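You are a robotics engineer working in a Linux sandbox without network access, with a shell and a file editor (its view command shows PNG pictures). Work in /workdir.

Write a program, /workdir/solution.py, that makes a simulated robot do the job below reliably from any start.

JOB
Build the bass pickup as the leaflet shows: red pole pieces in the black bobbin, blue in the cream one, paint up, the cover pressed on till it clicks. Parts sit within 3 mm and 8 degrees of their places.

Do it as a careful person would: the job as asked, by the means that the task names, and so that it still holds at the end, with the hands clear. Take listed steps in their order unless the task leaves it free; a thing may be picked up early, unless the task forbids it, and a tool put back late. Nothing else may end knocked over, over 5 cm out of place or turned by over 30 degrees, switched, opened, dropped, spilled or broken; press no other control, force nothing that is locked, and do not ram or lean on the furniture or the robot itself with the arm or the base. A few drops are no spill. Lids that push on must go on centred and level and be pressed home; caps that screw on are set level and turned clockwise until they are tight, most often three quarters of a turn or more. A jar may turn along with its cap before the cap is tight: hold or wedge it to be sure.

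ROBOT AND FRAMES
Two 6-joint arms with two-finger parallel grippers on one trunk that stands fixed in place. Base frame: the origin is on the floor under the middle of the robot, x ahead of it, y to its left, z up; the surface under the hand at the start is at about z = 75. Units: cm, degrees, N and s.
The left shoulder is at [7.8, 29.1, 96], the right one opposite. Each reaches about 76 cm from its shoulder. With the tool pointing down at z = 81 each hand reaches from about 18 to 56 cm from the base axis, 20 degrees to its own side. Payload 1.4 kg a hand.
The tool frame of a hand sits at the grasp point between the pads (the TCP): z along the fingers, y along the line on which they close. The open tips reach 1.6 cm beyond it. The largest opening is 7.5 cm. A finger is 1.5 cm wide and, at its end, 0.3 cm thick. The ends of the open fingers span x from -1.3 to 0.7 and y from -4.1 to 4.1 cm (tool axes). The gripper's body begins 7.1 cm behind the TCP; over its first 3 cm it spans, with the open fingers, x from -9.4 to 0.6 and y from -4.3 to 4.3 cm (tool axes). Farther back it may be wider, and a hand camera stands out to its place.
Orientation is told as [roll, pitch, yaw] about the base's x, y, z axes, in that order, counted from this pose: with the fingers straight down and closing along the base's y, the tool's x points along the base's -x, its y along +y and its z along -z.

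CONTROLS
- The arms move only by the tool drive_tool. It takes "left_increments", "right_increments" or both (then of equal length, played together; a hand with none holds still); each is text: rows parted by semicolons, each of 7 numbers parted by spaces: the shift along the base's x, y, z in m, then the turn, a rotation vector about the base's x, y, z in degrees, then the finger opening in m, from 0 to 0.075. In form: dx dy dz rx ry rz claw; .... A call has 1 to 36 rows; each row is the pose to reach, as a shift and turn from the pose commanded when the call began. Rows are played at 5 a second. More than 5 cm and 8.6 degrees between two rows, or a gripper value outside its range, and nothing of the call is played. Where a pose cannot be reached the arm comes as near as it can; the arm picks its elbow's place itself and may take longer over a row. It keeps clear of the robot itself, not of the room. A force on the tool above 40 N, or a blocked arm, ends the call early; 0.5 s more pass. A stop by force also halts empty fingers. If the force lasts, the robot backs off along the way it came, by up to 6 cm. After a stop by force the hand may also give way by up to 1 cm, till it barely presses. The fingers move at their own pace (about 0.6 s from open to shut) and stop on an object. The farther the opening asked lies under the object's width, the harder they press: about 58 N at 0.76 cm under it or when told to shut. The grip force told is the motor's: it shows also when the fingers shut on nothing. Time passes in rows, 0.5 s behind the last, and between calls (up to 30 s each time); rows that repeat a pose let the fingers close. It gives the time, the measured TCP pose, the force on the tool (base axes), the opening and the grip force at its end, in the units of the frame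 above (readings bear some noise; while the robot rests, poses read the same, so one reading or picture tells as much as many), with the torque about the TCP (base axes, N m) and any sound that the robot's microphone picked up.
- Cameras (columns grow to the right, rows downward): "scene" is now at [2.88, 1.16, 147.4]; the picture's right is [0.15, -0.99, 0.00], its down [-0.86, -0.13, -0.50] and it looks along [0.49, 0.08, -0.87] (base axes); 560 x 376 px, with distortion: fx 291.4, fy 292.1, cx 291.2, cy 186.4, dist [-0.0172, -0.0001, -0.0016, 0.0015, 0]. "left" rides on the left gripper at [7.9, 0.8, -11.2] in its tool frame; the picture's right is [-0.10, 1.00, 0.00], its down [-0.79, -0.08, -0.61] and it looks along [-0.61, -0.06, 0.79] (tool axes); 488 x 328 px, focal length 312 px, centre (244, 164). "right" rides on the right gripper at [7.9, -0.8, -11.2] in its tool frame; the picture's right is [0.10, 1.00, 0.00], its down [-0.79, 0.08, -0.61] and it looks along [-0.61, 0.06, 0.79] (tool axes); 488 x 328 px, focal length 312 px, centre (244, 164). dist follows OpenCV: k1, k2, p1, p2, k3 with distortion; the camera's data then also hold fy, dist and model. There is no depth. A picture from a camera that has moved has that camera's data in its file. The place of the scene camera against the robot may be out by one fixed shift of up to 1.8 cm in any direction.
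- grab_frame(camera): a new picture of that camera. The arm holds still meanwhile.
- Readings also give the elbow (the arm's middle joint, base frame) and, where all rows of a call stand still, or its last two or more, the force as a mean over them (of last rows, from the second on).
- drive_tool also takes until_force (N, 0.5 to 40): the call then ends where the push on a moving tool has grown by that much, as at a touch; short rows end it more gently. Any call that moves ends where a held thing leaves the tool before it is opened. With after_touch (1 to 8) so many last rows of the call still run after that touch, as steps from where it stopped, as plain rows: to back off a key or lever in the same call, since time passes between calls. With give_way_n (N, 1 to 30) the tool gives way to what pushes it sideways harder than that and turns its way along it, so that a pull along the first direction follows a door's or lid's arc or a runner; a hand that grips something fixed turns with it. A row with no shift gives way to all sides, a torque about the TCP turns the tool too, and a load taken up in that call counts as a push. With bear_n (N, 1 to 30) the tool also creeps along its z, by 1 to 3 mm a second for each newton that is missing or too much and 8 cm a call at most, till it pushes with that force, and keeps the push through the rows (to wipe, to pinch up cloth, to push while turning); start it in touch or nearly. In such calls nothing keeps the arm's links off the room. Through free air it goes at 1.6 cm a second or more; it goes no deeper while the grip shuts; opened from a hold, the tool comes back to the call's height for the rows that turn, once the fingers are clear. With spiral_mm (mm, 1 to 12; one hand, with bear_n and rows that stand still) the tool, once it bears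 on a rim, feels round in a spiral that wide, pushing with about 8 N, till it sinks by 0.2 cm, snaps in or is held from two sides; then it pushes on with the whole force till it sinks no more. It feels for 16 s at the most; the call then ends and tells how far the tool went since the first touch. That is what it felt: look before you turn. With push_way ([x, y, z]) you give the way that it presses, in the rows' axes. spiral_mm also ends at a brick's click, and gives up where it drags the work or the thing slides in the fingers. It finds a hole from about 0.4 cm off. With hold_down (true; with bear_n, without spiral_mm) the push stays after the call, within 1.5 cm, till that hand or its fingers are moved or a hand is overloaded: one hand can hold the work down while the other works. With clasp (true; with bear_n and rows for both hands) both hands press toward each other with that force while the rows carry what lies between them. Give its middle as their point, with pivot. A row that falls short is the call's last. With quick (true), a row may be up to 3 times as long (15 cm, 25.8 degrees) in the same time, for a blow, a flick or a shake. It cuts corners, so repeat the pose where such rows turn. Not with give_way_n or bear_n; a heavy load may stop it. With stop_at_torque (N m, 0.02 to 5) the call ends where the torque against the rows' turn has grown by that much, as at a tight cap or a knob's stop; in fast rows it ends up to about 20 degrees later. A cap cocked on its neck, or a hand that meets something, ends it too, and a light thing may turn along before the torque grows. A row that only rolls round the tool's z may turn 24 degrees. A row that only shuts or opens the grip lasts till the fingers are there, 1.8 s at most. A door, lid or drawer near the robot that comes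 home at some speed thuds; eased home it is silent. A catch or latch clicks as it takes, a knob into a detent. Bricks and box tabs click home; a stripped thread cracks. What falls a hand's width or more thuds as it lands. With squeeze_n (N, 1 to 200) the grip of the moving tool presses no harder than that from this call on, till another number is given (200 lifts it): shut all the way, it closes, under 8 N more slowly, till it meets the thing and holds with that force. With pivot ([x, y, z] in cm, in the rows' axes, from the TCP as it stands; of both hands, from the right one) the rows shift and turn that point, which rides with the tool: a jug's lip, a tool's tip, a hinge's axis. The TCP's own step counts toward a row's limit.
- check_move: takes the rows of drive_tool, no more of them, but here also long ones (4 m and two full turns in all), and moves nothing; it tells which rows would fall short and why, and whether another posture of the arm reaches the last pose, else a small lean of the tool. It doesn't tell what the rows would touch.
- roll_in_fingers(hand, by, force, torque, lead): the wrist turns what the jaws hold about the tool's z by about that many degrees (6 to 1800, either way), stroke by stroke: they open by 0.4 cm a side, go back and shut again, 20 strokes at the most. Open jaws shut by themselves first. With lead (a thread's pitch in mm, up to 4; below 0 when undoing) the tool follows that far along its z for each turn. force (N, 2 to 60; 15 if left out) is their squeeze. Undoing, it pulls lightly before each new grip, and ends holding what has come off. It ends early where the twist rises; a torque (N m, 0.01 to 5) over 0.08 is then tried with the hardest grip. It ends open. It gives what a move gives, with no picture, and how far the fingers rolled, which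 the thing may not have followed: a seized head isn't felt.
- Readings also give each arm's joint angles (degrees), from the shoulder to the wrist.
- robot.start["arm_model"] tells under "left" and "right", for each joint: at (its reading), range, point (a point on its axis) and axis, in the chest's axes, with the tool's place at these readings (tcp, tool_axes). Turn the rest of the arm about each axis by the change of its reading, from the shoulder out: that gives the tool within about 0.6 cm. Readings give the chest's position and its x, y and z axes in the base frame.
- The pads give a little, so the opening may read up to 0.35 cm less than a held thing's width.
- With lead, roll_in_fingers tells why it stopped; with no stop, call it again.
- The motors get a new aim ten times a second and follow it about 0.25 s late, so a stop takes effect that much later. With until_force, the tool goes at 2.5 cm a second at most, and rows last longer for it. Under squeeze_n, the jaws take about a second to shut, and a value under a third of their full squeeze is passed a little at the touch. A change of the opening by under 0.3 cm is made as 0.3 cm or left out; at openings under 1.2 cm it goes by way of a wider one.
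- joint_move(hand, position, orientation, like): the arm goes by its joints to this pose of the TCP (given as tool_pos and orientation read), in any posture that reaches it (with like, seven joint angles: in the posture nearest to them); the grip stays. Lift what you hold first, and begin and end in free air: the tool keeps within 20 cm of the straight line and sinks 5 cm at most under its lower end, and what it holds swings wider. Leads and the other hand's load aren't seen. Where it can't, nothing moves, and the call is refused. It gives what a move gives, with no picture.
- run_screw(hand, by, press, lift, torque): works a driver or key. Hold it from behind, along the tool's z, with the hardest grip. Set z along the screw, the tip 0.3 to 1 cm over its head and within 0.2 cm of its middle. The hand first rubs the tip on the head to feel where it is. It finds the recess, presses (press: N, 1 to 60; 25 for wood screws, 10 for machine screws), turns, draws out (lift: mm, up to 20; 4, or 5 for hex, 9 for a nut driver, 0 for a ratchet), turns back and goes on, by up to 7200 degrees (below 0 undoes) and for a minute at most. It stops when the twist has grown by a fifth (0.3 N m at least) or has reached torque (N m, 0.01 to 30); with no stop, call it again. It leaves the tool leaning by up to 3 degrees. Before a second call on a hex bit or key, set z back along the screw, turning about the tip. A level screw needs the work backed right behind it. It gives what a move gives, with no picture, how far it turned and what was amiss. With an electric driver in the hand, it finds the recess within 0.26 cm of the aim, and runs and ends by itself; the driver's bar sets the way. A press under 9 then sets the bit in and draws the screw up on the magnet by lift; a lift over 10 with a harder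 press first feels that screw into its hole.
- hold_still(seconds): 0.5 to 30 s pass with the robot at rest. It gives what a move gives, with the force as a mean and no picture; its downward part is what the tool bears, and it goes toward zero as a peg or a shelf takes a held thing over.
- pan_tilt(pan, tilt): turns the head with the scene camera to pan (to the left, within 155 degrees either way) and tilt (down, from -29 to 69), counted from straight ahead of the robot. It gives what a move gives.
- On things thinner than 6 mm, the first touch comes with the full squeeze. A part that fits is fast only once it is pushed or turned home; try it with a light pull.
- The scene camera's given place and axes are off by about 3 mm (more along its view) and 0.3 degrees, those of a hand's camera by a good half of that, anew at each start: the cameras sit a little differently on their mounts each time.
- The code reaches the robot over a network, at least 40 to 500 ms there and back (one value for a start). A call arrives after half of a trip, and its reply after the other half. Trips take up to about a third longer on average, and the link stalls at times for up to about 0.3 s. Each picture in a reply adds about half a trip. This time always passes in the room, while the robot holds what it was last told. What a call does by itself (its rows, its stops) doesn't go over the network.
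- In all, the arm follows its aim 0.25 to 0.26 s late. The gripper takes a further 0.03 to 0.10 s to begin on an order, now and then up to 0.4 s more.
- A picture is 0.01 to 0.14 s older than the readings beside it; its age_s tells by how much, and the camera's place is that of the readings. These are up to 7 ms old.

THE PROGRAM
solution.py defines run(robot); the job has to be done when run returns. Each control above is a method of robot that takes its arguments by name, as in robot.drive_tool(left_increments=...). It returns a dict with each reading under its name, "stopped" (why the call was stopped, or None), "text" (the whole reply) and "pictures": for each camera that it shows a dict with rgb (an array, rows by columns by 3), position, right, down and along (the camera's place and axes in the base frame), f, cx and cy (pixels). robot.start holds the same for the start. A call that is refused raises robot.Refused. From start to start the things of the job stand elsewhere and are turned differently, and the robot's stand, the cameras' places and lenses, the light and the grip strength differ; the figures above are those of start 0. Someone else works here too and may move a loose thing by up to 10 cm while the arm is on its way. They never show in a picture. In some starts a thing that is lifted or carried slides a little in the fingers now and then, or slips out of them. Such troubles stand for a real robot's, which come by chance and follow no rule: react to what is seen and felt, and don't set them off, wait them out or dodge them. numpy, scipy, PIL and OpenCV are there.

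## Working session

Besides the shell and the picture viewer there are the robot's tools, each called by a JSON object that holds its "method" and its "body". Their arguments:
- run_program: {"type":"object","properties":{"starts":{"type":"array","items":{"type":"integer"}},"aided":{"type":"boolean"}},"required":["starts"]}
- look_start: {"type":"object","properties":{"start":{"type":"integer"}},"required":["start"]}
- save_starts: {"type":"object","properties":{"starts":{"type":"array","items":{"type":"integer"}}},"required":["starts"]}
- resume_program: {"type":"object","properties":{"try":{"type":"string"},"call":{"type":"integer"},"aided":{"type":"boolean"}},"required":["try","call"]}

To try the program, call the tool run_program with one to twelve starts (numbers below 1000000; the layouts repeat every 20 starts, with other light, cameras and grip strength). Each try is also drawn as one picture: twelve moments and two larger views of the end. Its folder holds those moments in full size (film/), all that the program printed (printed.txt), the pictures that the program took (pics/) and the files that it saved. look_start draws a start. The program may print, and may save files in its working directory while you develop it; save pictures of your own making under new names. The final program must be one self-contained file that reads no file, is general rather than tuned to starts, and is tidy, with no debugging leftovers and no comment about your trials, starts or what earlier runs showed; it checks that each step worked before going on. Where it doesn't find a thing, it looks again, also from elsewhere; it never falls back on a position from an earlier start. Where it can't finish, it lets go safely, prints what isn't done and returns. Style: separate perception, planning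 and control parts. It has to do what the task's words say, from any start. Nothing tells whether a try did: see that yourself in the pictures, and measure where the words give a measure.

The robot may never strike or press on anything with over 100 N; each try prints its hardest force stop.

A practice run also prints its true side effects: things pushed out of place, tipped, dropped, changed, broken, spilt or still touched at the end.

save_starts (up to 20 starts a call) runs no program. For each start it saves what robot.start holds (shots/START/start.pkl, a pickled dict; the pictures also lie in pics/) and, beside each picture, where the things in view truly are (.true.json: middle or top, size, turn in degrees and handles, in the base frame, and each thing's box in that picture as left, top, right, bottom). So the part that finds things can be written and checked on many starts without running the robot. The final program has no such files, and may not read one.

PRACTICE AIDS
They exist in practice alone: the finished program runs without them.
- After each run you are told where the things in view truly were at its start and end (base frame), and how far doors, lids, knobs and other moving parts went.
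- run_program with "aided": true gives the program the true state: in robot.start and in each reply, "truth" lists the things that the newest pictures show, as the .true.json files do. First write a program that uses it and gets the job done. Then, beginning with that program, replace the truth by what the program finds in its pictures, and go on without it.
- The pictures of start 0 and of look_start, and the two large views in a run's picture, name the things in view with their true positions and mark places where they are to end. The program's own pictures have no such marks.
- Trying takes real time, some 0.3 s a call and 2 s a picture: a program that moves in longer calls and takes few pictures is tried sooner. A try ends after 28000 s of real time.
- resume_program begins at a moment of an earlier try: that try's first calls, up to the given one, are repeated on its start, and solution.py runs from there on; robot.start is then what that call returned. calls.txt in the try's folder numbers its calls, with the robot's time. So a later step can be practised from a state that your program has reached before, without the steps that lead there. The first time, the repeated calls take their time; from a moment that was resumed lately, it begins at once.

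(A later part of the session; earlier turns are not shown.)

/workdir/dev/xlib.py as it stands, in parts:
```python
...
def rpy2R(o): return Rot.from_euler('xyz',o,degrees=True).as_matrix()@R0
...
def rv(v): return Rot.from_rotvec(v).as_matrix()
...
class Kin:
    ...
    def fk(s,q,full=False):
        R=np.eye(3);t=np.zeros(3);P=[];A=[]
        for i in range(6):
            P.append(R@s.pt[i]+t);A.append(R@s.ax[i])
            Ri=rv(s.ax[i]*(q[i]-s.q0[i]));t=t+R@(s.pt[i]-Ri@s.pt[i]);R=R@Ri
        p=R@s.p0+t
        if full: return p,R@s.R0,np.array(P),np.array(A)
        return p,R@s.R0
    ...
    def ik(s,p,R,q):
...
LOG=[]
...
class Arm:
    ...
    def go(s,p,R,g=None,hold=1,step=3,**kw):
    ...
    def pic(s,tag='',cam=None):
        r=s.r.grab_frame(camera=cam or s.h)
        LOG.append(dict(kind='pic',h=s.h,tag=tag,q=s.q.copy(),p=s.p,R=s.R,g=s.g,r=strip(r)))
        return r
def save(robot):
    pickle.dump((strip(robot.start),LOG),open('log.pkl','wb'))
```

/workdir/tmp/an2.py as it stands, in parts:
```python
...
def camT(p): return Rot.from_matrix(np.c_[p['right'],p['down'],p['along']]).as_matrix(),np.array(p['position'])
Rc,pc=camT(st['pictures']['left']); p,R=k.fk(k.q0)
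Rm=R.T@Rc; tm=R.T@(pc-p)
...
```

```bash
cd /workdir; cat > dev/x3.py <<'E'
def feas(A,p,R):
    q,e=A.k.ik(np.array(p,float),R,A.q)
    m=np.radians([3,3,0,3,3,3])
    return e<1e-3 and (q>A.k.lim[:,0]+m).all() and (q<A.k.lim[:,1]-m).all() and q[2]>np.radians(28)
def run(robot):
  try:
    rng=np.random.default_rng(0)
    L=Arm(robot,'left');Rr=Arm(robot,'right')
    T={}
    def note(r):
        for t in r.get('truth') or []: T[(t['name'],tuple(np.round(t['centre'])))]=t
    note(robot.start)
    park={'left':[24,38,100],'right':[24,-38,100]}
    for A in (L,Rr): A.go(park[A.h],rpy2R([0,0,0]))
    for A,sg in ((L,1),(Rr,-1)):
        for x,y,pi in [(27,26,15),(27,4,15),(33,4,0),(33,26,0),(41,26,-8),(41,4,-8)]:
            p,R=[x,sg*y,100],rpy2R([0,pi,0])
            if feas(A,p,R): A.go(p,R);note(A.pic('survey'))
            else: print('infeasible',A.h,x,y,pi)
        A.go(park[A.h],rpy2R([0,0,0]))
    b=np.array([t['centre'] for t in T.values() if t['name']=='pickup baseplate'][0])
    for A,sg in ((L,1),(Rr,-1)):
        n=0
        A.go([min(b[0]-6,38),b[1]+sg*8,92],rpy2R([0,0,0]))
        for it in range(400):
            yaw=-sg*rng.uniform(-40,100);pi=rng.uniform(-25,15);ro=rng.uniform(-12,12)
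            R=rpy2R([ro,pi,yaw]);d=rng.uniform(17,30)
            cam=b-R@(np.array([-0.61,0,0.79])*np.cos(.27)+np.array([.79,0,.61])*np.sin(.27))*d
            p=cam-R@[7.9,0,-11.2]
            body=p+R@[-9.4,0,-7.1]
            if p[2]<83 or max(body[0]+3,p[0])>b[0]+10+0.3*(min(body[2],p[2])-75) or not feas(A,p,R): continue
            try: A.go(p,R)
            except Exception as e: print(e);continue
            note(A.pic('calib'));n+=1
            if n>=14: break
        A.go([min(b[0]-6,38),b[1]+sg*8,92],rpy2R([0,0,0]))
        for t in list(T.values()):
            if t['name'] not in ('pole piece','wound bobbin','pickup cover'): continue
            c=np.array(t['centre'])
            if (c[1]-b[1])*sg<0: continue
            az=np.degrees(np.arctan2(c[1]-sg*30,c[0]-6))
            for pi in (0,-10,-20,-30):
                R=rpy2R([0,pi,az]);p=c+[0,0,4.5]
                p2=c+[0,0,8]-R[:,2]*0
                if feas(A,p,R) and feas(A,p2,R) and (p+R@[-9.4,0,-7.1])[0]<b[0]+11+0.35*((p+R@[-9.4,0,-7.1])[2]-75):
                    A.go(p2,R,g=0.05);note(A.pic('near '+t['name']));A.go(p,R,g=0.04);note(A.pic('close '+t['name']));A.go(p2,R);break
        A.go([min(b[0]-6,38),b[1]+sg*12,95],rpy2R([0,0,0]),g=0.075)
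        A.go(park[A.h],rpy2R([0,0,0]))
    LOG.append(dict(kind='truth',T=list(T.values())))
  finally: save(robot)
E
cat dev/xlib.py dev/x3.py > solution.py
```

```text
(no output)
```

{"method": "run_program", "body": {"starts": [10], "aided": true}}

```text
start 10: the program ran to its end; ended at 209 s after 131 calls; force stops 0; side effects: none; picture: runs/007_start10/film.png
truly, at the start (base frame, cm): wound bobbin middle [50.4, 19.5, 76.6], turned -90.0 degrees; pole piece middle [36.3, 17.5, 77.0], turned 175.0 degrees; pole piece middle [49.3, 28.8, 77.0], turned -75.0 degrees; pole piece middle [47.4, 18.2, 77.0], turned -148.0 degrees; pole piece middle [51.5, 6.5, 77.0], turned 56.0 degrees; wound bobbin middle [43.5, 26.9, 76.6], turned -115.0 degrees; pole piece middle [32.5, -20.6, 76.1], turned 45.0 degrees; pole piece middle [50.6, 2.9, 77.0], turned 107.0 degrees; pole piece middle [39.5, -28.4, 76.1], turned -104.0 degrees; pole piece middle [48.2, -22.9, 77.0], turned 30.0 degrees; pickup cover middle [48.2, -13.5, 77.0], turned -90.0 degrees; pickup baseplate middle [44.2, 3.0, 76.9], turned -90.0 degrees; pickup work board middle [44.2, 3.0, 75.9], turned -90.0 degrees; paper roll middle [62.5, 20.5, 77.8], turned 180.0 degrees; pickup leaflet middle [65.0, -14.5, 88.1], turned -89.0 degrees; staple strip middle [63.0, 29.0, 75.5], turned -90.0 degrees
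truly, at the end (base frame, cm): wound bobbin middle [50.4, 19.5, 76.6], turned -90.0 degrees; pole piece middle [36.3, 17.5, 77.0], turned 175.0 degrees; pole piece middle [49.3, 28.8, 77.0], turned -75.0 degrees; pole piece middle [47.4, 18.2, 77.0], turned -148.0 degrees; pole piece middle [51.5, 6.5, 77.0], turned 56.0 degrees; wound bobbin middle [43.5, 26.9, 76.6], turned -115.0 degrees; pole piece middle [32.5, -20.6, 76.1], turned 45.0 degrees; pole piece middle [50.6, 2.9, 77.0], turned 107.0 degrees; pole piece middle [39.5, -28.4, 76.1], turned -104.0 degrees; pole piece middle [48.2, -22.9, 77.0], turned 30.0 degrees; pickup cover middle [48.2, -13.5, 77.0], turned -90.0 degrees
truly, parts that move: adding machine three key slides from 0 (shut) to 3 (open) mm: -0 at the start, -0 to -0 on the way, -0 at the end; adding machine plus key slides from 0 (shut) to 3 (open) mm: -0 at the start, -0 to -0 on the way, -0 at the end
infeasible left 27 26 15
infeasible left 27 4 15
infeasible left 33 4 0
infeasible left 41 4 -8
infeasible right 27 26 15
infeasible right 27 4 15
infeasible right 33 4 0
infeasible right 41 4 -8
```

```bash
cd /workdir; cat > tmp/showlog.py <<'E'
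import sys,pickle,cv2,numpy as np,glob
# usage: showlog.py run out cols scale tagfilter [idx...]
run,out,cols,sc,tag=sys.argv[1],sys.argv[2],int(sys.argv[3]),float(sys.argv[4]),sys.argv[5]
st,LOG=pickle.load(open(glob.glob(f'runs/{run}*/log.pkl')[0],'rb'))
sel=[(i,l) for i,l in enumerate(LOG) if l['kind']=='pic' and tag in l['tag']]
if sys.argv[6:]: sel=[sel[int(k)] for k in sys.argv[6:]]
ims=[]
for i,l in sel:
    im=list(l['r']['pictures'].values())[0]['rgb'][::-1,::-1,::-1]
    im=cv2.resize(im,None,fx=sc,fy=sc,interpolation=cv2.INTER_CUBIC if sc>1 else cv2.INTER_AREA)
    cv2.putText(im,f"{i} {l['h']} {l['tag']}",(3,14),0,0.5,(0,255,255),1);ims.append(im)
while len(ims)%cols: ims.append(np.zeros_like(ims[0]))
cv2.imwrite(out,np.vstack([np.hstack(ims[k:k+cols]) for k in range(0,len(ims),cols)]))
E
python3 tmp/showlog.py 007 tmp/a.png 3 1.2 close
```

```text
(no output)
```

View /workdir/tmp/a.png

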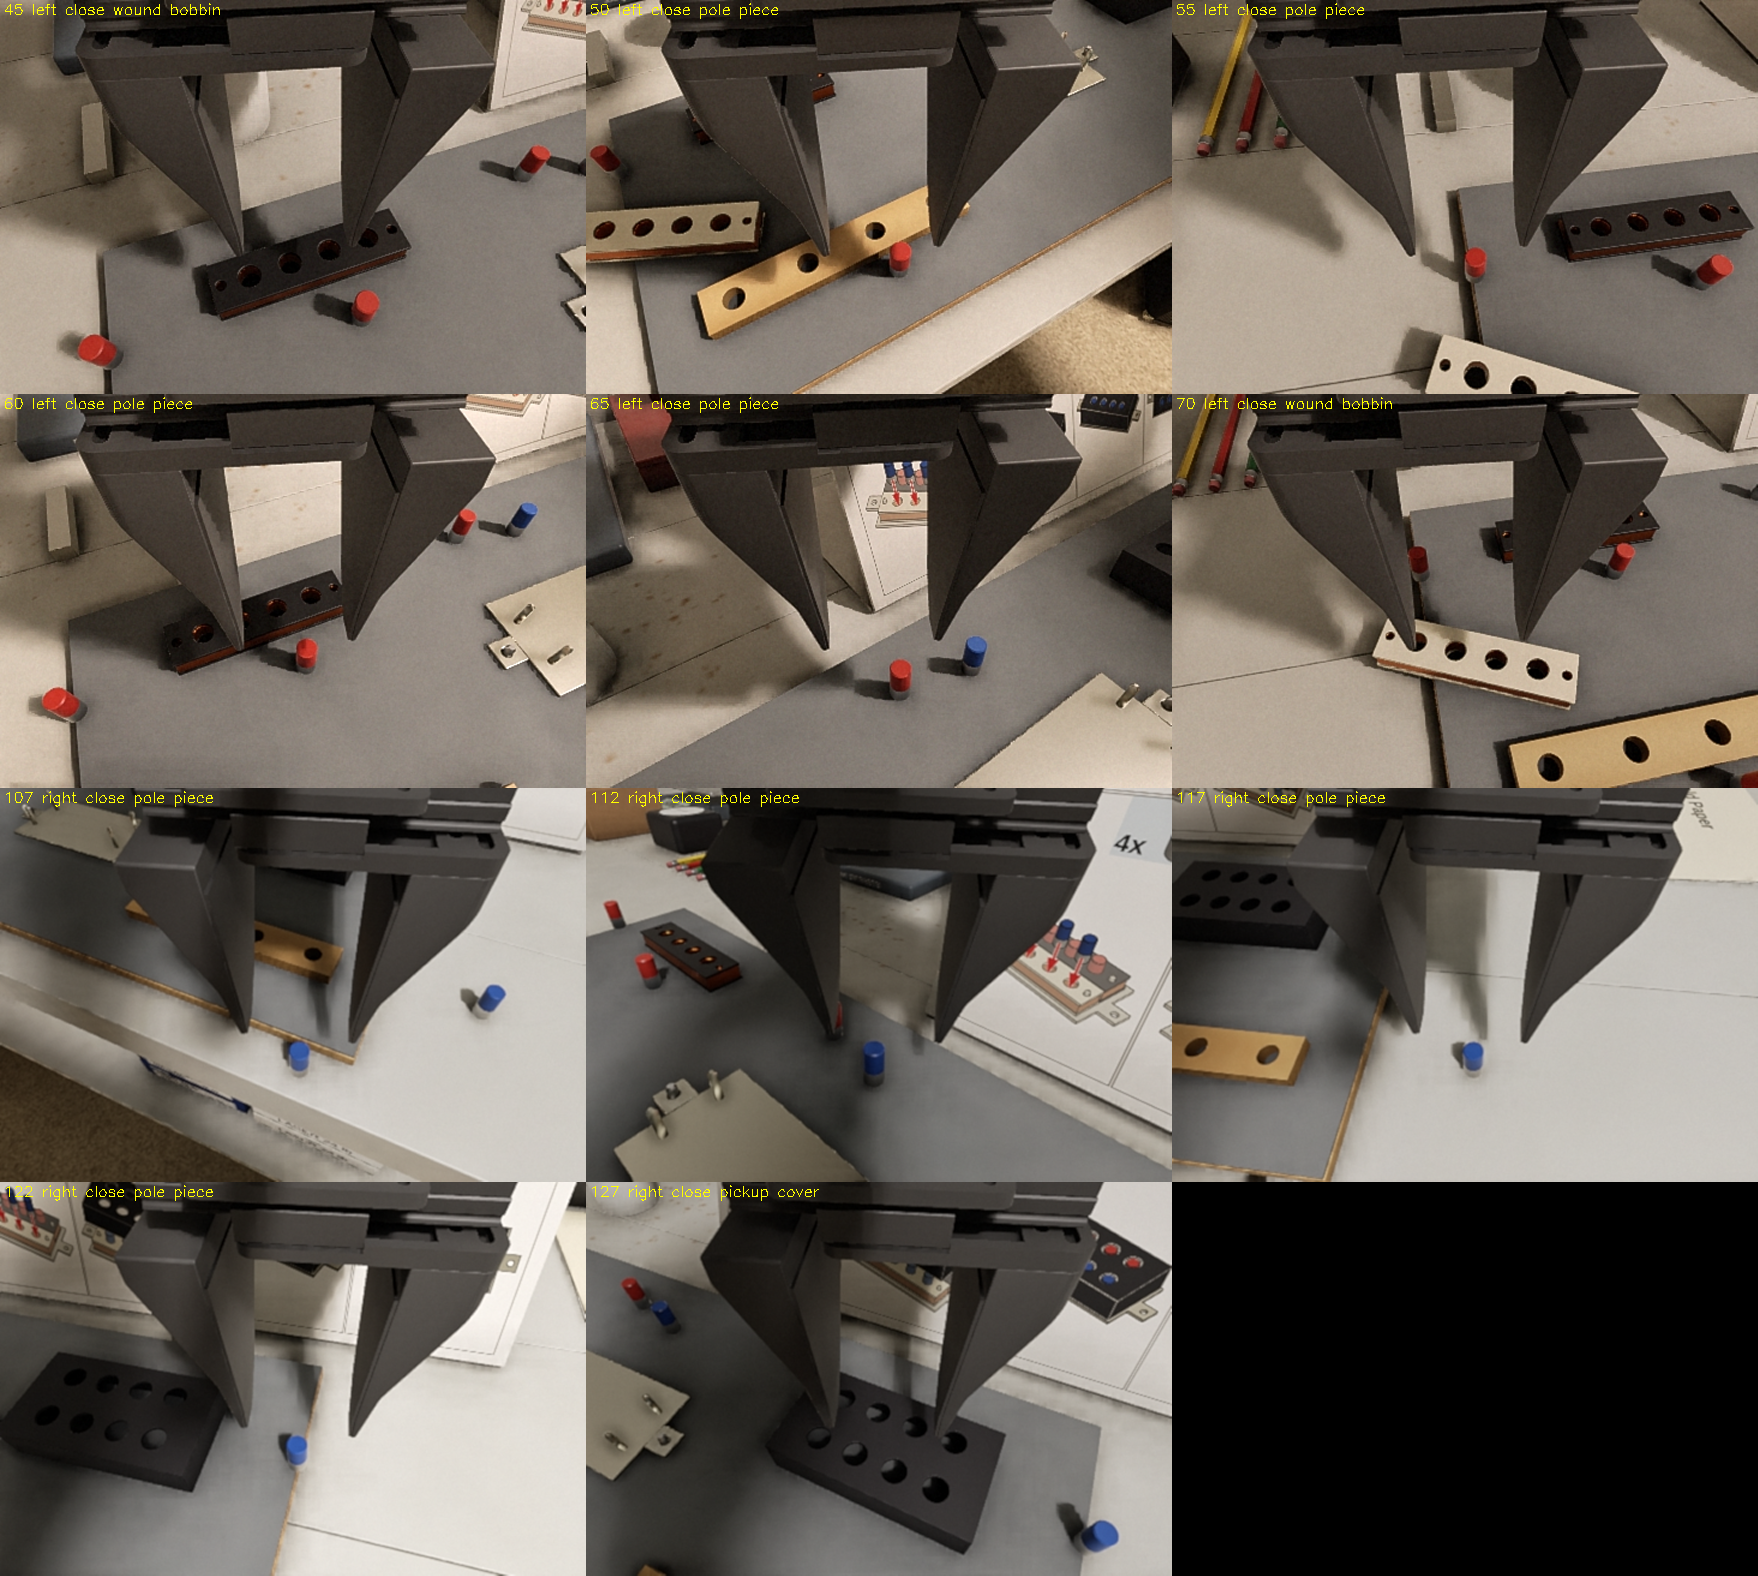

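```bash
cd /workdir; cat > tmp/crop.py <<'E'
import sys,pickle,cv2,numpy as np,glob
# usage: crop.py out cols zoom w h gamma run:idx:cx:cy ...  (cx,cy in upright picture, original px)
out,cols,z,w,h,gam=sys.argv[1],int(sys.argv[2]),float(sys.argv[3]),int(sys.argv[4]),int(sys.argv[5]),float(sys.argv[6])
C={};ims=[]
for a in sys.argv[7:]:
    run,i,cx,cy=a.split(':')
    if run not in C: C[run]=pickle.load(open(glob.glob(f'runs/{run}*/log.pkl')[0],'rb'))[1]
    im=list(C[run][int(i)]['r']['pictures'].values())[0]['rgb'][::-1,::-1,::-1].copy()
    im=cv2.getRectSubPix(im,(w,h),(int(cx)-.5,int(cy)-.5))
    im=(255*(im/255.)**gam).astype(np.uint8)
    im=cv2.resize(im,None,fx=z,fy=z,interpolation=cv2.INTER_CUBIC);cv2.putText(im,a,(3,14),0,0.5,(0,255,255),1);ims.append(im)
while len(ims)%cols: ims.append(np.zeros_like(ims[0]))
cv2.imwrite(out,np.vstack([np.hstack(ims[k:k+cols]) for k in range(0,len(ims),cols)]))
E
python3 tmp/crop.py tmp/a.png 2 4 200 110 0.7 007:45:260:225 007:70:255:225 007:60:420:205 007:112:110:270; python3 tmp/showlog.py 007 tmp/b.png 4 0.7 calib 0 1 2 3 4 5 6 7 14 15 16 17
```

```text
(no output)
```

View /workdir/tmp/a.png

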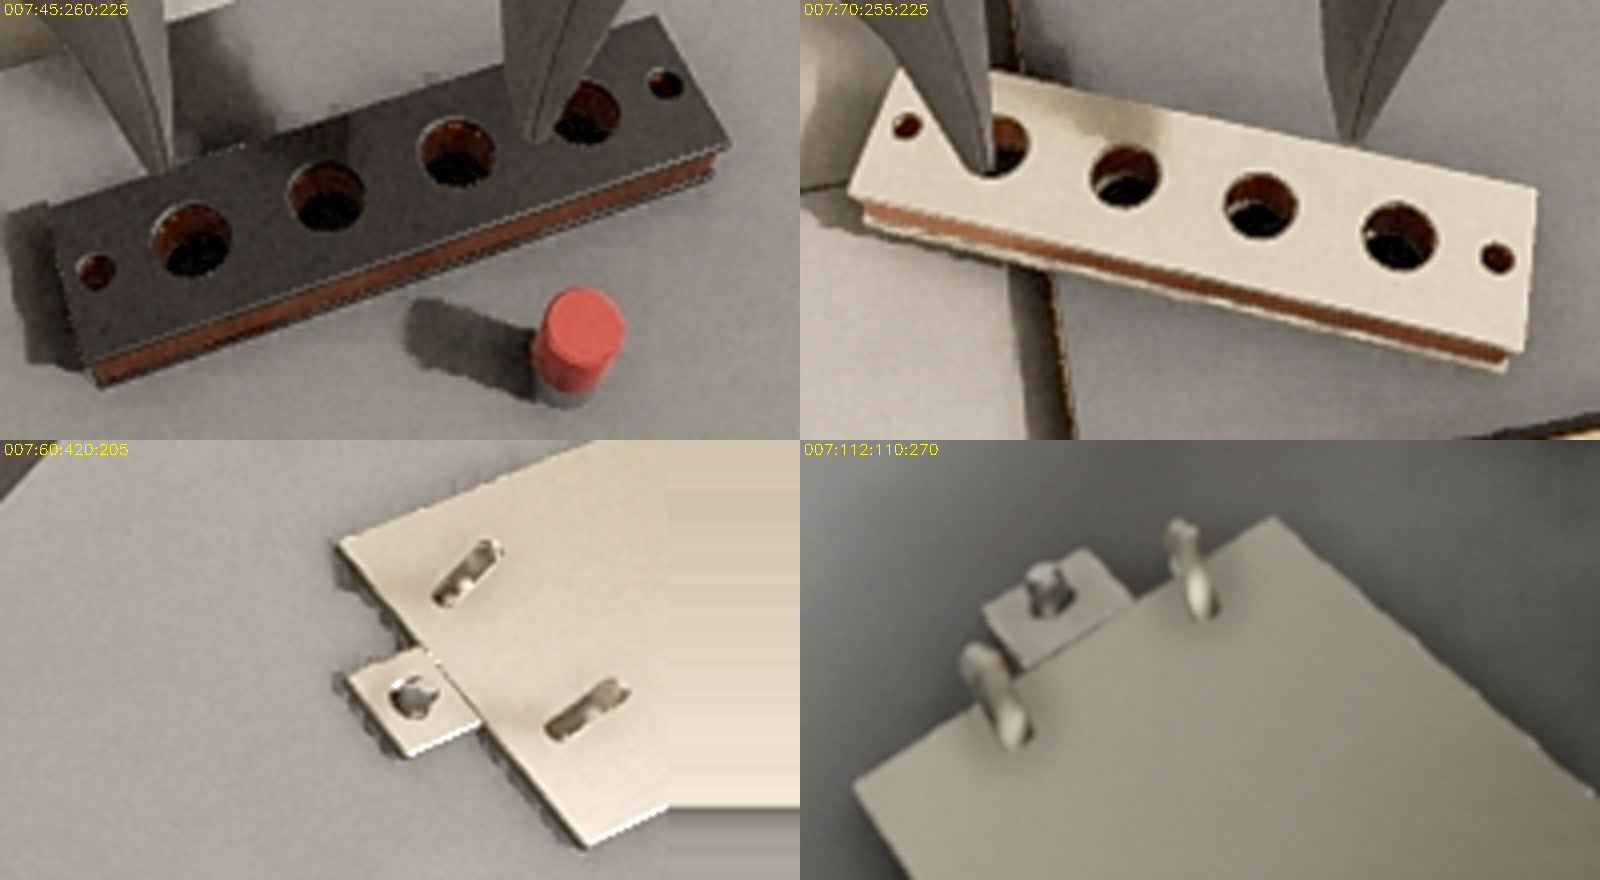

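View /workdir/tmp/b.png

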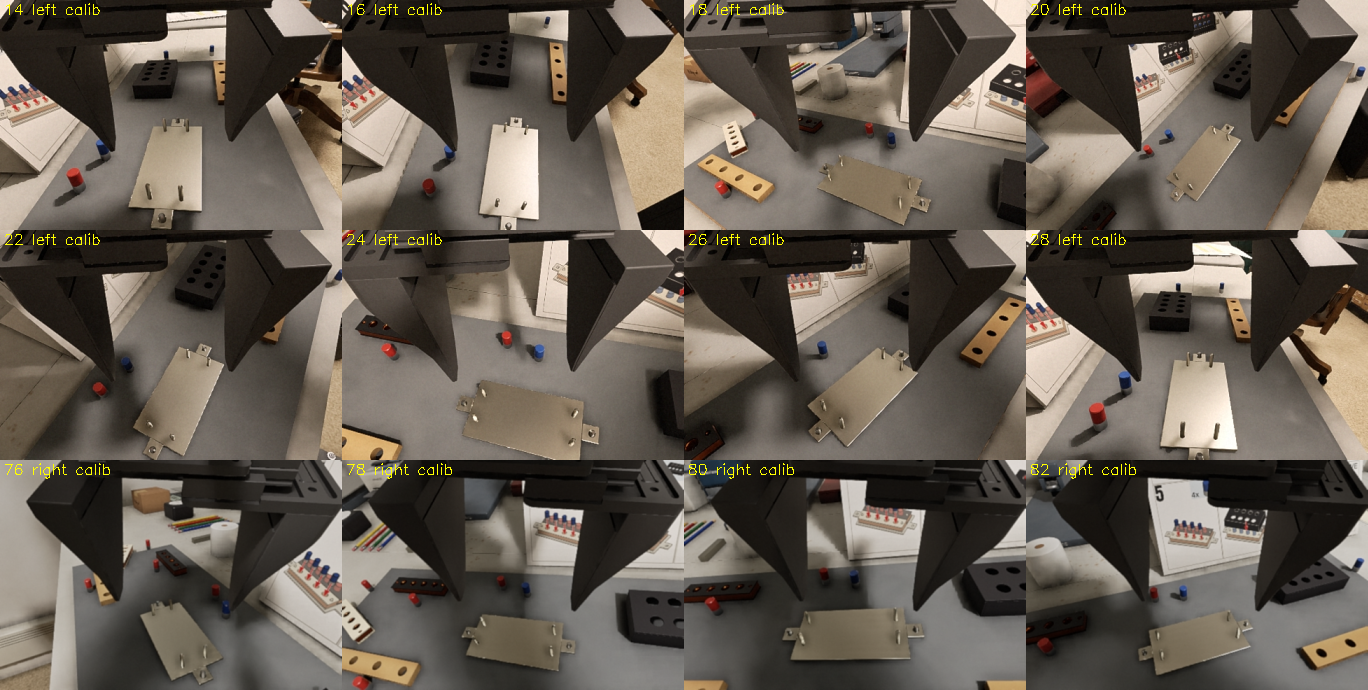

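```bash
cd /workdir; python3 - <<'E'
import pickle,numpy as np
for i in range(20):
    s=pickle.load(open(f'shots/{i}/start.pkl','rb'))
    print(i,[(c[0],p['f'],p['cx'],p['cy'],p['rgb'].shape[:2],'dist' in p) for c,p in s['pictures'].items()])
E
cat > dev/fitdev.py <<'E'
import sys; sys.path.insert(0,'/workdir/dev')
from xlib import *
import glob
from scipy.ndimage import map_coordinates
from scipy.optimize import least_squares
def load(run): return pickle.load(open(glob.glob(f'/workdir/runs/{run}*/log.pkl')[0],'rb'))
class View:
    def __init__(s,p):
        s.rgb=p['rgb'];s.R=Rot.from_matrix(np.c_[p['right'],p['down'],p['along']]).as_matrix();s.t=np.array(p['position'],float)
        s.f=p['f'];s.c=np.array([p['cx'],p['cy']])-0.5
        s.L=cv2.GaussianBlur(np.log(s.rgb.astype(np.float32)+20),(0,0),0.7)
        s.gx=cv2.Sobel(s.L,cv2.CV_32F,1,0,scale=1/8);s.gy=cv2.Sobel(s.L,cv2.CV_32F,0,1,scale=1/8)
    def proj(s,X,R=None,t=None):
        Y=(X-(s.t if t is None else t))@(s.R if R is None else R);return Y[...,:2]/Y[...,2:]*s.f+s.c
    def samp(s,im,uv):
        sh=uv.shape[:-1];u=uv.reshape(-1,uv.shape[-2],2).astype(np.float32)
        return cv2.remap(im,u[...,0],u[...,1],cv2.INTER_LINEAR,borderMode=cv2.BORDER_CONSTANT).reshape(*sh,-1)
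def seg(a,b,n):
    a,b=np.array(a,float),np.array(b,float);u=(np.arange(n)+.5)/n
    return a+u[:,None]*(b-a),np.tile((b-a)/np.linalg.norm(b-a),(n,1))
def circ(c,r,n):
    a=np.arange(n)*2*np.pi/n
    return np.array(c)+r*np.c_[np.cos(a),np.sin(a),0*a],np.c_[-np.sin(a),np.cos(a),0*a]
def cat(L): return np.vstack([l[0] for l in L]),np.vstack([l[1] for l in L])
def normals(v,X,T,R=None,t=None):
    u=v.proj(X,R,t);d=v.proj(X+0.01*T,R,t)-u;d/=np.linalg.norm(d,axis=1)[:,None]
    return u,np.c_[d[:,1],-d[:,0]]
def measure(v,u,n,r):
    k=np.arange(-r,r+.01,0.5);uv=u[:,None]+k[None,:,None]*n[:,None]
    g=v.samp(v.gx,uv)*n[:,None,:1]+v.samp(v.gy,uv)*n[:,None,1:]
    m=np.sqrt((g**2).mean(2));i=(m*np.exp(-0.5*(k/r)**2))[:,1:-1].argmax(1)+1;a=np.arange(len(u))
    d=0.5*(m[a,i-1]-m[a,i+1])/(m[a,i-1]-2*m[a,i]+m[a,i+1]-1e-9)
    ok=(np.abs(d)<1)&(m[a,i]>0.02)
    return u+n*(k[i]+0.5*np.clip(d,-1,1))[:,None],ok
def coarse(v,X,T,rad=40):
    u,n=normals(v,X,T);best=(-1,)
    g=np.stack(np.meshgrid(np.arange(-rad,rad+1,1.5),np.arange(-rad,rad+1,1.5)),-1).reshape(-1,2)
    gx=cv2.GaussianBlur(v.gx.mean(2),(0,0),1.2);gy=cv2.GaussianBlur(v.gy.mean(2),(0,0),1.2);c=u.mean(0)
    for a in np.radians(np.arange(-8,9,2)):
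      for sc in (.96,1,1.04):
        M=np.array([[np.cos(a),-np.sin(a)],[np.sin(a),np.cos(a)]]);uu=(u-c)@M.T*sc+c;nn=n@M.T
        uv=uu[None]+g[:,None]
        sco=np.minimum(np.abs(v.samp(gx,uv)[...,0]*nn[:,0]+v.samp(gy,uv)[...,0]*nn[:,1]),0.04).mean(1)
        i=sco.argmax()
        if sco[i]>best[0]: best=(sco[i],uv[i],nn)
    return best
def draw(v,pts,z=4,box=None):
    im=cv2.resize(v.rgb[:,:,::-1],None,fx=z,fy=z,interpolation=cv2.INTER_CUBIC)
    for u in pts: cv2.circle(im,tuple(np.round((u+.5)*z-.5).astype(int)),1,(0,255,0),-1)
    return im
E
cat > tmp/cal.py <<'E'
import sys; sys.path.insert(0,'dev')
from fitdev import *
st,LOG=load(sys.argv[1])
T=LOG[-1]['T'];b=np.array([t['centre'] for t in T if t['name']=='pickup baseplate'][0]);b[2]=76
def model(p):
    L,W,TW,z=p[:4];TL=6.4;E=[]
    for s in (1,-1):
        E+=[seg([s*W,-L,z],[s*W,L,z],24),seg([-W,s*L,z],[-TW-.1,s*L,z],5),seg([TW+.1,s*L,z],[W,s*L,z],5),seg([-TW,s*TL,z],[TW,s*TL,z],5),seg([TW,s*L,z],[TW,s*TL,z],4),seg([-TW,s*L,z],[-TW,s*TL,z],4)]
    X,Tn=cat(E);return X+b,Tn
par=np.array([5.0,2.7,0.8,0.16])
V=[(i,l,View(list(l['r']['pictures'].values())[0])) for i,l in enumerate(LOG) if l['kind']=='pic' and l['tag']=='calib']
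def cam(v,x): return rv(x[:3])@v.R,v.t+x[3:]
XS=[]
X,Tn=model(par)
for i,l,v in V:
    sc,uv,n=coarse(v,X,Tn)
    x=least_squares(lambda x:np.r_[(v.proj(X,*cam(v,x))-uv).ravel()/2,x[:3]/.05,x[3:]/.7],np.zeros(6)).x
    XS.append(x)
for rnd,r in enumerate([4,3,2,2,1.5]):
    X,Tn=model(par);M=[]
    for j,(i,l,v) in enumerate(V):
        u,n=normals(v,X,Tn,*cam(v,XS[j]));e,ok=measure(v,u,n,r);M.append((e,n,ok))
        XS[j]=least_squares(lambda x:np.r_[((v.proj(X,*cam(v,x))-e)*n).sum(1)[ok]/.4,x[:3]/.1,x[3:]/1.5],XS[j],loss='cauchy').x
    if rnd in (1,2,3):
        def f(z):
            X,_=model(np.r_[z[:3],par[3]]);o=[]
            for j,(i,l,v) in enumerate(V):
                e,n,ok=M[j];o.append(((v.proj(X,*cam(v,z[3+6*j:9+6*j]))-e)*n).sum(1)[ok]/.4)
            return np.concatenate(o)
        z=least_squares(f,np.r_[par[:3],np.ravel(XS)],loss='soft_l1',max_nfev=8).x;par[:3]=z[:3];XS=list(z[3:].reshape(-1,6));print(par)
X,Tn=model(par);out=[];ims=[]
for j,(i,l,v) in enumerate(V):
    e,n,ok=M[j];res=((v.proj(X,*cam(v,XS[j]))-e)*n).sum(1)
    print(i,l['h'][0],np.degrees(l['q']).round(0),'rot',np.degrees(XS[j][:3]).round(1),'t',XS[j][3:].round(2),'inl %.2f rms %.2f'%((ok&(abs(res)<.8)).mean(),np.median(abs(res[ok]))*1.5))
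    out.append((i,*cam(v,XS[j])))
pickle.dump(out,open(f'tmp/cal{sys.argv[1]}.pkl','wb'))
E
time python3 tmp/cal.py 007
```

```text
0 [('s', 291.4, 291.2, 186.4, (376, 560), True), ('r', 312.3, 244.0, 164.0, (328, 488), False), ('l', 312.3, 244.0, 164.0, (328, 488), False)]
1 [('s', 507.4, 291.2, 186.4, (376, 560), True), ('r', 312.3, 244.0, 164.0, (328, 488), False), ('l', 312.3, 244.0, 164.0, (328, 488), False)]
2 [('s', 507.4, 291.2, 186.4, (376, 560), True), ('r', 312.3, 244.0, 164.0, (328, 488), False), ('l', 312.3, 244.0, 164.0, (328, 488), False)]
3 [('s', 507.4, 291.2, 186.4, (376, 560), True), ('r', 312.3, 244.0, 164.0, (328, 488), False), ('l', 312.3, 244.0, 164.0, (328, 488), False)]
4 [('s', 507.4, 291.2, 186.4, (376, 560), True), ('r', 312.3, 244.0, 164.0, (328, 488), False), ('l', 312.3, 244.0, 164.0, (328, 488), False)]
5 [('s', 470.0, 291.2, 186.4, (376, 560), True), ('r', 312.3, 244.0, 164.0, (328, 488), False), ('l', 312.3, 244.0, 164.0, (328, 488), False)]
6 [('s', 480.6, 291.2, 186.4, (376, 560), True), ('r', 312.3, 244.0, 164.0, (328, 488), False), ('l', 312.3, 244.0, 164.0, (328, 488), False)]
7 [('s', 502.8, 291.2, 186.4, (376, 560), True), ('r', 312.3, 244.0, 164.0, (328, 488), False), ('l', 312.3, 244.0, 164.0, (328, 488), False)]
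8 [('s', 507.4, 291.2, 186.4, (376, 560), True), ('r', 312.3, 244.0, 164.0, (328, 488), False), ('l', 312.3, 244.0, 164.0, (328, 488), False)]
9 [('s', 507.4, 291.2, 186.4, (376, 560), True), ('r', 312.3, 244.0, 164.0, (328, 488), False), ('l', 312.3, 244.0, 164.0, (328, 488), False)]
10 [('s', 507.4, 291.2, 186.4, (376, 560), True), ('r', 312.3, 244.0, 164.0, (328, 488), False), ('l', 312.3, 244.0, 164.0, (328, 488), False)]
11 [('s', 507.4, 291.2, 186.4, (376, 560), True), ('r', 312.3, 244.0, 164.0, (328, 488), False), ('l', 312.3, 244.0, 164.0, (328, 488), False)]
12 [('s', 505.2, 291.2, 186.4, (376, 560), True), ('r', 312.3, 244.0, 164.0, (328, 488), False), ('l', 312.3, 244.0, 164.0, (328, 488), False)]
13 [('s', 469.2, 291.2, 186.4, (376, 560), True), ('r', 312.3, 244.0, 164.0, (328, 488), False), ('l', 312.3, 244.0, 164.0, (328, 488), False)]
14 [('s', 467.8, 291.2, 186.4, (376, 560), True), ('r', 312.3, 244.0, 164.0, (328, 488), False), ('l', 312.3, 244.0, 164.0, (328, 488), False)]
15 [('s', 507.4, 291.2, 186.4, (376, 560), True), ('r', 312.3, 244.0, 164.0, (328, 488), False), ('l', 312.3, 244.0, 164.0, (328, 488), False)]
16 [('s', 447.7, 291.2, 186.4, (376, 560), True), ('r', 312.3, 244.0, 164.0, (328, 488), False), ('l', 312.3, 244.0, 164.0, (328, 488), False)]
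17 [('s', 491.8, 291.2, 186.4, (376, 560), True), ('r', 312.3, 244.0, 164.0, (328, 488), False), ('l', 312.3, 244.0, 164.0, (328, 488), False)]
18 [('s', 507.4, 291.2, 186.4, (376, 560), True), ('r', 312.3, 244.0, 164.0, (328, 488), False), ('l', 312.3, 244.0, 164.0, (328, 488), False)]
19 [('s', 507.4, 291.2, 186.4, (376, 560), True), ('r', 312.3, 244.0, 164.0, (328, 488), False), ('l', 312.3, 244.0, 164.0, (328, 488), False)]
[4.99889679 2.70902438 0.71622293 0.16      ]
[4.99798423 2.71226874 0.71212807 0.16      ]
[4.99783621 2.71275984 0.71179252 0.16      ]
14 l [ 33.  34.  96.  30.  77. -44.] rot [5.5 1.8 0.2] t [ 0.35 -0.11  0.29] inl 0.82 rms 0.41
16 l [ 35.  60.  40.  81.  84. -46.] rot [ 4.   2.1 -0.4] t [0.77 0.2  0.17] inl 0.88 rms 0.14
18 l [ 45.  49.  57.  75. 110.  81.] rot [5.2 3.6 0.2] t [ 1.15  0.55 -0.43] inl 0.80 rms 0.33
20 l [ 43.  30.  80.  60. 101.  -3.] rot [ 4.1  2.6 -0.6] t [1.   0.53 0.16] inl 0.99 rms 0.16
22 l [ 39.  61.  40.  79.  95. -17.] rot [ 3.4  1.1 -0.5] t [ 0.51  0.52 -0.08] inl 0.94 rms 0.23
24 l [30. 64. 37. 82. 87. 51.] rot [ 2.7  0.2 -0.5] t [ 0.13  0.63 -0.56] inl 0.81 rms 0.37
26 l [36. 42. 76. 50. 91. -4.] rot [4.1 2.  0. ] t [ 0.68  0.46 -0.19] inl 0.85 rms 0.21
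28 l [ 30.  43.  79.  47.  70. -51.] rot [ 3.7  2.7 -0.5] t [0.6  0.48 0.13] inl 0.85 rms 0.16
30 l [31. 27. 95. 38. 85. 14.] rot [ 3.1  2.5 -0.5] t [ 0.71  0.88 -0.33] inl 0.97 rms 0.15
32 l [30. 47. 51. 80. 83. 28.] rot [ 3.3  2.8 -0.6] t [0.93 0.36 0.07] inl 0.94 rms 0.25
34 l [ 44.  22.  95.  47. 104.  31.] rot [ 4.1  2.2 -0.5] t [ 0.66  0.87 -0.33] inl 0.97 rms 0.20
36 l [ 35.  43.  61.  71.  88. -31.] rot [ 3.7  1.7 -0.5] t [0.52 0.17 0.18] inl 0.95 rms 0.15
38 l [ 42.  27.  87.  53. 101.  15.] rot [ 3.7  2.4 -0.4] t [ 0.95  0.93 -0.1 ] inl 0.95 rms 0.17
40 l [35. 44. 57. 76. 91. 38.] rot [ 3.7  0.1 -0.4] t [-0.18  0.42 -0.96] inl 0.89 rms 0.17
76 r [ 34.  36.  84.  40.  74. -26.] rot [-0.6  1.6 -0.9] t [-0.51 -0.13  0.34] inl 0.83 rms 0.22
78 r [36. 45. 66. 57. 84. 27.] rot [-0.4  1.1 -1.2] t [-0.09  0.05  0.41] inl 0.93 rms 0.33
80 r [39. 44. 77. 42. 93. 41.] rot [-0.   1.6 -0.7] t [ 0.1  -0.13  0.27] inl 0.93 rms 0.29
82 r [ 44.  49.  57.  66. 101.  65.] rot [ 0.1  1.2 -0.7] t [ 0.22 -0.05  0.29] inl 0.94 rms 0.20
84 r [ 45.  66.  30.  80.  93. -29.] rot [ 0.6  1.4 -1.1] t [-0.19 -0.86 -0.1 ] inl 0.78 rms 0.43
86 r [43. 48. 48. 77. 94. 29.] rot [ 0.2  0.7 -0.8] t [-0.38 -0.04 -0.04] inl 0.86 rms 0.35
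88 r [ 41.  36.  73.  57.  89. -27.] rot [-1.8 -0.2 -1.6] t [-1.3   0.62  0.17] inl 0.79 rms 0.39
90 r [ 41.  50.  44.  80.  90. -42.] rot [ 0.2 -0.4 -1.7] t [-1.24 -0.39 -0.37] inl 0.88 rms 0.16
92 r [42. 28. 89. 44. 93. 35.] rot [-0.2  1.4 -0.9] t [-0.09 -0.03  0.24] inl 0.90 rms 0.23
94 r [ 41.  35.  81.  47.  87. -38.] rot [-0.5  0.6 -1.2] t [-0.85 -0.12 -0.02] inl 0.82 rms 0.38
96 r [ 39.  29.  85.  48.  86. -20.] rot [-0.9  0.8 -1.1] t [-0.82  0.11  0.28] inl 0.94 rms 0.29
98 r [35. 32. 89. 36. 79.  1.] rot [-0.3  1.  -0.7] t [-0.48 -0.    0.24] inl 0.90 rms 0.31
100 r [33. 44. 68. 59. 81. 73.] rot [-0.2  1.6 -0.7] t [0.43 0.11 0.41] inl 0.98 rms 0.25
102 r [41. 46. 72. 45. 97. 34.] rot [-0.7  1.8 -1.4] t [-0.02  0.26  0.38] inl 0.94 rms 0.19
real	0m8.737s
user	0m10.596s
sys	0m1.324s
```

```bash
cd /workdir; cat > tmp/cal2.py <<'E'
import sys; sys.path.insert(0,'dev')
from fitdev import *
run=sys.argv[1]
st,LOG=load(run);C={i:(R,t) for i,R,t in pickle.load(open(f'tmp/cal{run}.pkl','rb'))}
T=LOG[-1]['T'];b=np.array([t['centre'] for t in T if t['name']=='pickup baseplate'][0]);b[2]=76
L,W,TW,z,TL=5,2.7,.7,.16,6.4;E=[]
for s in (1,-1):
    E+=[seg([s*W,-L,z],[s*W,L,z],24),seg([-W,s*L,z],[-TW-.1,s*L,z],5),seg([TW+.1,s*L,z],[W,s*L,z],5),seg([-TW,s*TL,z],[TW,s*TL,z],5),seg([TW,s*L,z],[TW,s*TL,z],4),seg([-TW,s*L,z],[-TW,s*TL,z],4)]
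X,Tn=cat(E);X=X+b
POSE={}
for h in ('left','right'):
    k=Kin(st,h);v0=View(st['pictures'][h]);p,R=k.fk(k.q0);Rm=R.T@v0.R;tm=R.T@(v0.t-p)
    D=[]
    for i,l in enumerate(LOG):
        if l['kind']=='pic' and l['h']==h:
            v=View(l['r']['pictures'][h]);R=v.R@Rm.T;q=k.ik(v.t-R@tm,R,l['q'])[0]
            p,R,P,A=k.fk(q,True)
            lev=lambda j,pts:sum(m*np.cross(x-P[j],[0,0,-1])@A[j] for m,x in pts)/30
            up,fo,ha=(1,(P[1]+P[2])/2),(1,(P[2]+P[3])/2),(1.2,P[5])
            G=np.array([0,lev(1,[up,fo,ha])/3,lev(2,[fo,ha])/2,lev(3,[(1,(P[5]+p)/2)])*3,0,0])
            if i in C:
                u,n=normals(v,X,Tn,*C[i]);e,ok=measure(v,u,n,1.5)
            else: e=n=ok=None
            D.append((i,v,q,G,e,n,ok))
    DD=[d for d in D if d[4] is not None]
    def cam(z,q,G,dq=0):
        p,R=k.fk(q+z[:6]+G*np.r_[0,z[6:9],0,0]+dq);return R@rv(z[9:12])@Rm,p+R@(tm+z[12:15])
    for sig in (0.0001,0.2):
        def f(z):
            o=[z[:6]/np.radians(2),z[6:9]/np.radians(1),z[9:12]/np.radians(.3),z[12:15]/.2,z[15:]]
            for j,(i,v,q,G,e,n,ok) in enumerate(DD):
                r=((v.proj(X,*cam(z,q,G,z[15+6*j:21+6*j]*np.radians(sig)))-e)*n).sum(1)[ok]
                o.append(r/np.sqrt(1+np.abs(r)/.5)/.7)
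            return np.concatenate(o)
        s=least_squares(f,np.zeros(15+6*len(DD)),max_nfev=15);z=s.x
        print(h,sig,'cost',s.cost.round(1),'off',np.degrees(z[:9]).round(2),'mount',np.degrees(z[9:12]).round(2),z[12:15].round(2),'dq rms',(z[15:].reshape(-1,6).std(0)*sig).round(2))
    for i,v,q,G,e,n,ok in D: POSE[i]=cam(z,q,G)
    for j,(i,v,q,G,e,n,ok) in enumerate(DD): POSE[i]=cam(z,q,G,z[15+6*j:21+6*j]*np.radians(sig))
pickle.dump(POSE,open(f'tmp/pose{run}.pkl','wb'))
E
time python3 tmp/cal2.py 007
cat > tmp/rect.py <<'E'
import sys; sys.path.insert(0,'dev')
from fitdev import *
run=sys.argv[1];st,LOG=load(run);POSE=pickle.load(open(f'tmp/pose{run}.pkl','rb'))
T=LOG[-1]['T'];b=np.array([t['centre'] for t in T if t['name']=='pickup baseplate'][0])
z=float(sys.argv[2]);ims=[]
for i in map(int,sys.argv[3:]):
    v=View(list(LOG[i]['r']['pictures'].values())[0])
    xs=b[0]+15-np.arange(400)*.075;ys=b[1]+36-np.arange(960)*.075
    G=np.stack([xs[:,None]+0*ys,ys+0*xs[:,None],np.full((400,960),z)],-1)
    im=v.samp(v.rgb,v.proj(G,*POSE[i]))[:,:,::-1].copy()
    for x in range(-15,16,5):
        for y in range(-35,36,5): cv2.circle(im,(int((36-y)/.075),int((15-x)/.075)),1,(0,255,0),-1)
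    ims.append(im)
cv2.imwrite('tmp/a.png',np.vstack([np.hstack(ims[k:k+2]) for k in range(0,len(ims),2)]))
E
python3 - <<'E'
import pickle,glob
st,LOG=pickle.load(open(glob.glob('/workdir/runs/007*/log.pkl')[0],'rb'))
print([(i,l['h'][0]) for i,l in enumerate(LOG) if l['kind']=='pic' and l['tag']=='survey'])
E
python3 tmp/rect.py 007 76.8 3 8 5 10 50 107
```

```text
left 0.0001 cost 378.6 off [-1.42  1.87 -2.91  1.96  0.55 -2.11 -1.4   3.88  0.36] mount [-0.58  0.94  0.17] [-0.56 -0.28  0.45] dq rms [0. 0. 0. 0. 0. 0.]
left 0.2 cost 99.5 off [-0.75  3.86 -2.75  3.74  1.53 -1.36 -1.4  -0.03  1.47] mount [0.14 0.42 0.  ] [-0.39  0.04  0.1 ] dq rms [0.11 0.12 0.12 0.13 0.08 0.07]
right 0.0001 cost 331.2 off [-0.99 -1.27  1.72  0.06 -1.34  0.15  0.71 -0.9   0.51] mount [ 0.19  0.38 -0.18] [-0.12  0.38  0.03] dq rms [0. 0. 0. 0. 0. 0.]
right 0.2 cost 88.8 off [-0.62  0.47 -0.34  1.2  -0.86  0.7  -0.17 -0.06  0.41] mount [ 0.23  0.18 -0.13] [-0.08  0.31 -0.09] dq rms [0.12 0.08 0.05 0.09 0.05 0.1 ]
[(3, 'l'), (5, 'l'), (8, 'r'), (10, 'r')]
real	0m10.625s
user	0m16.145s
sys	0m0.362s
```

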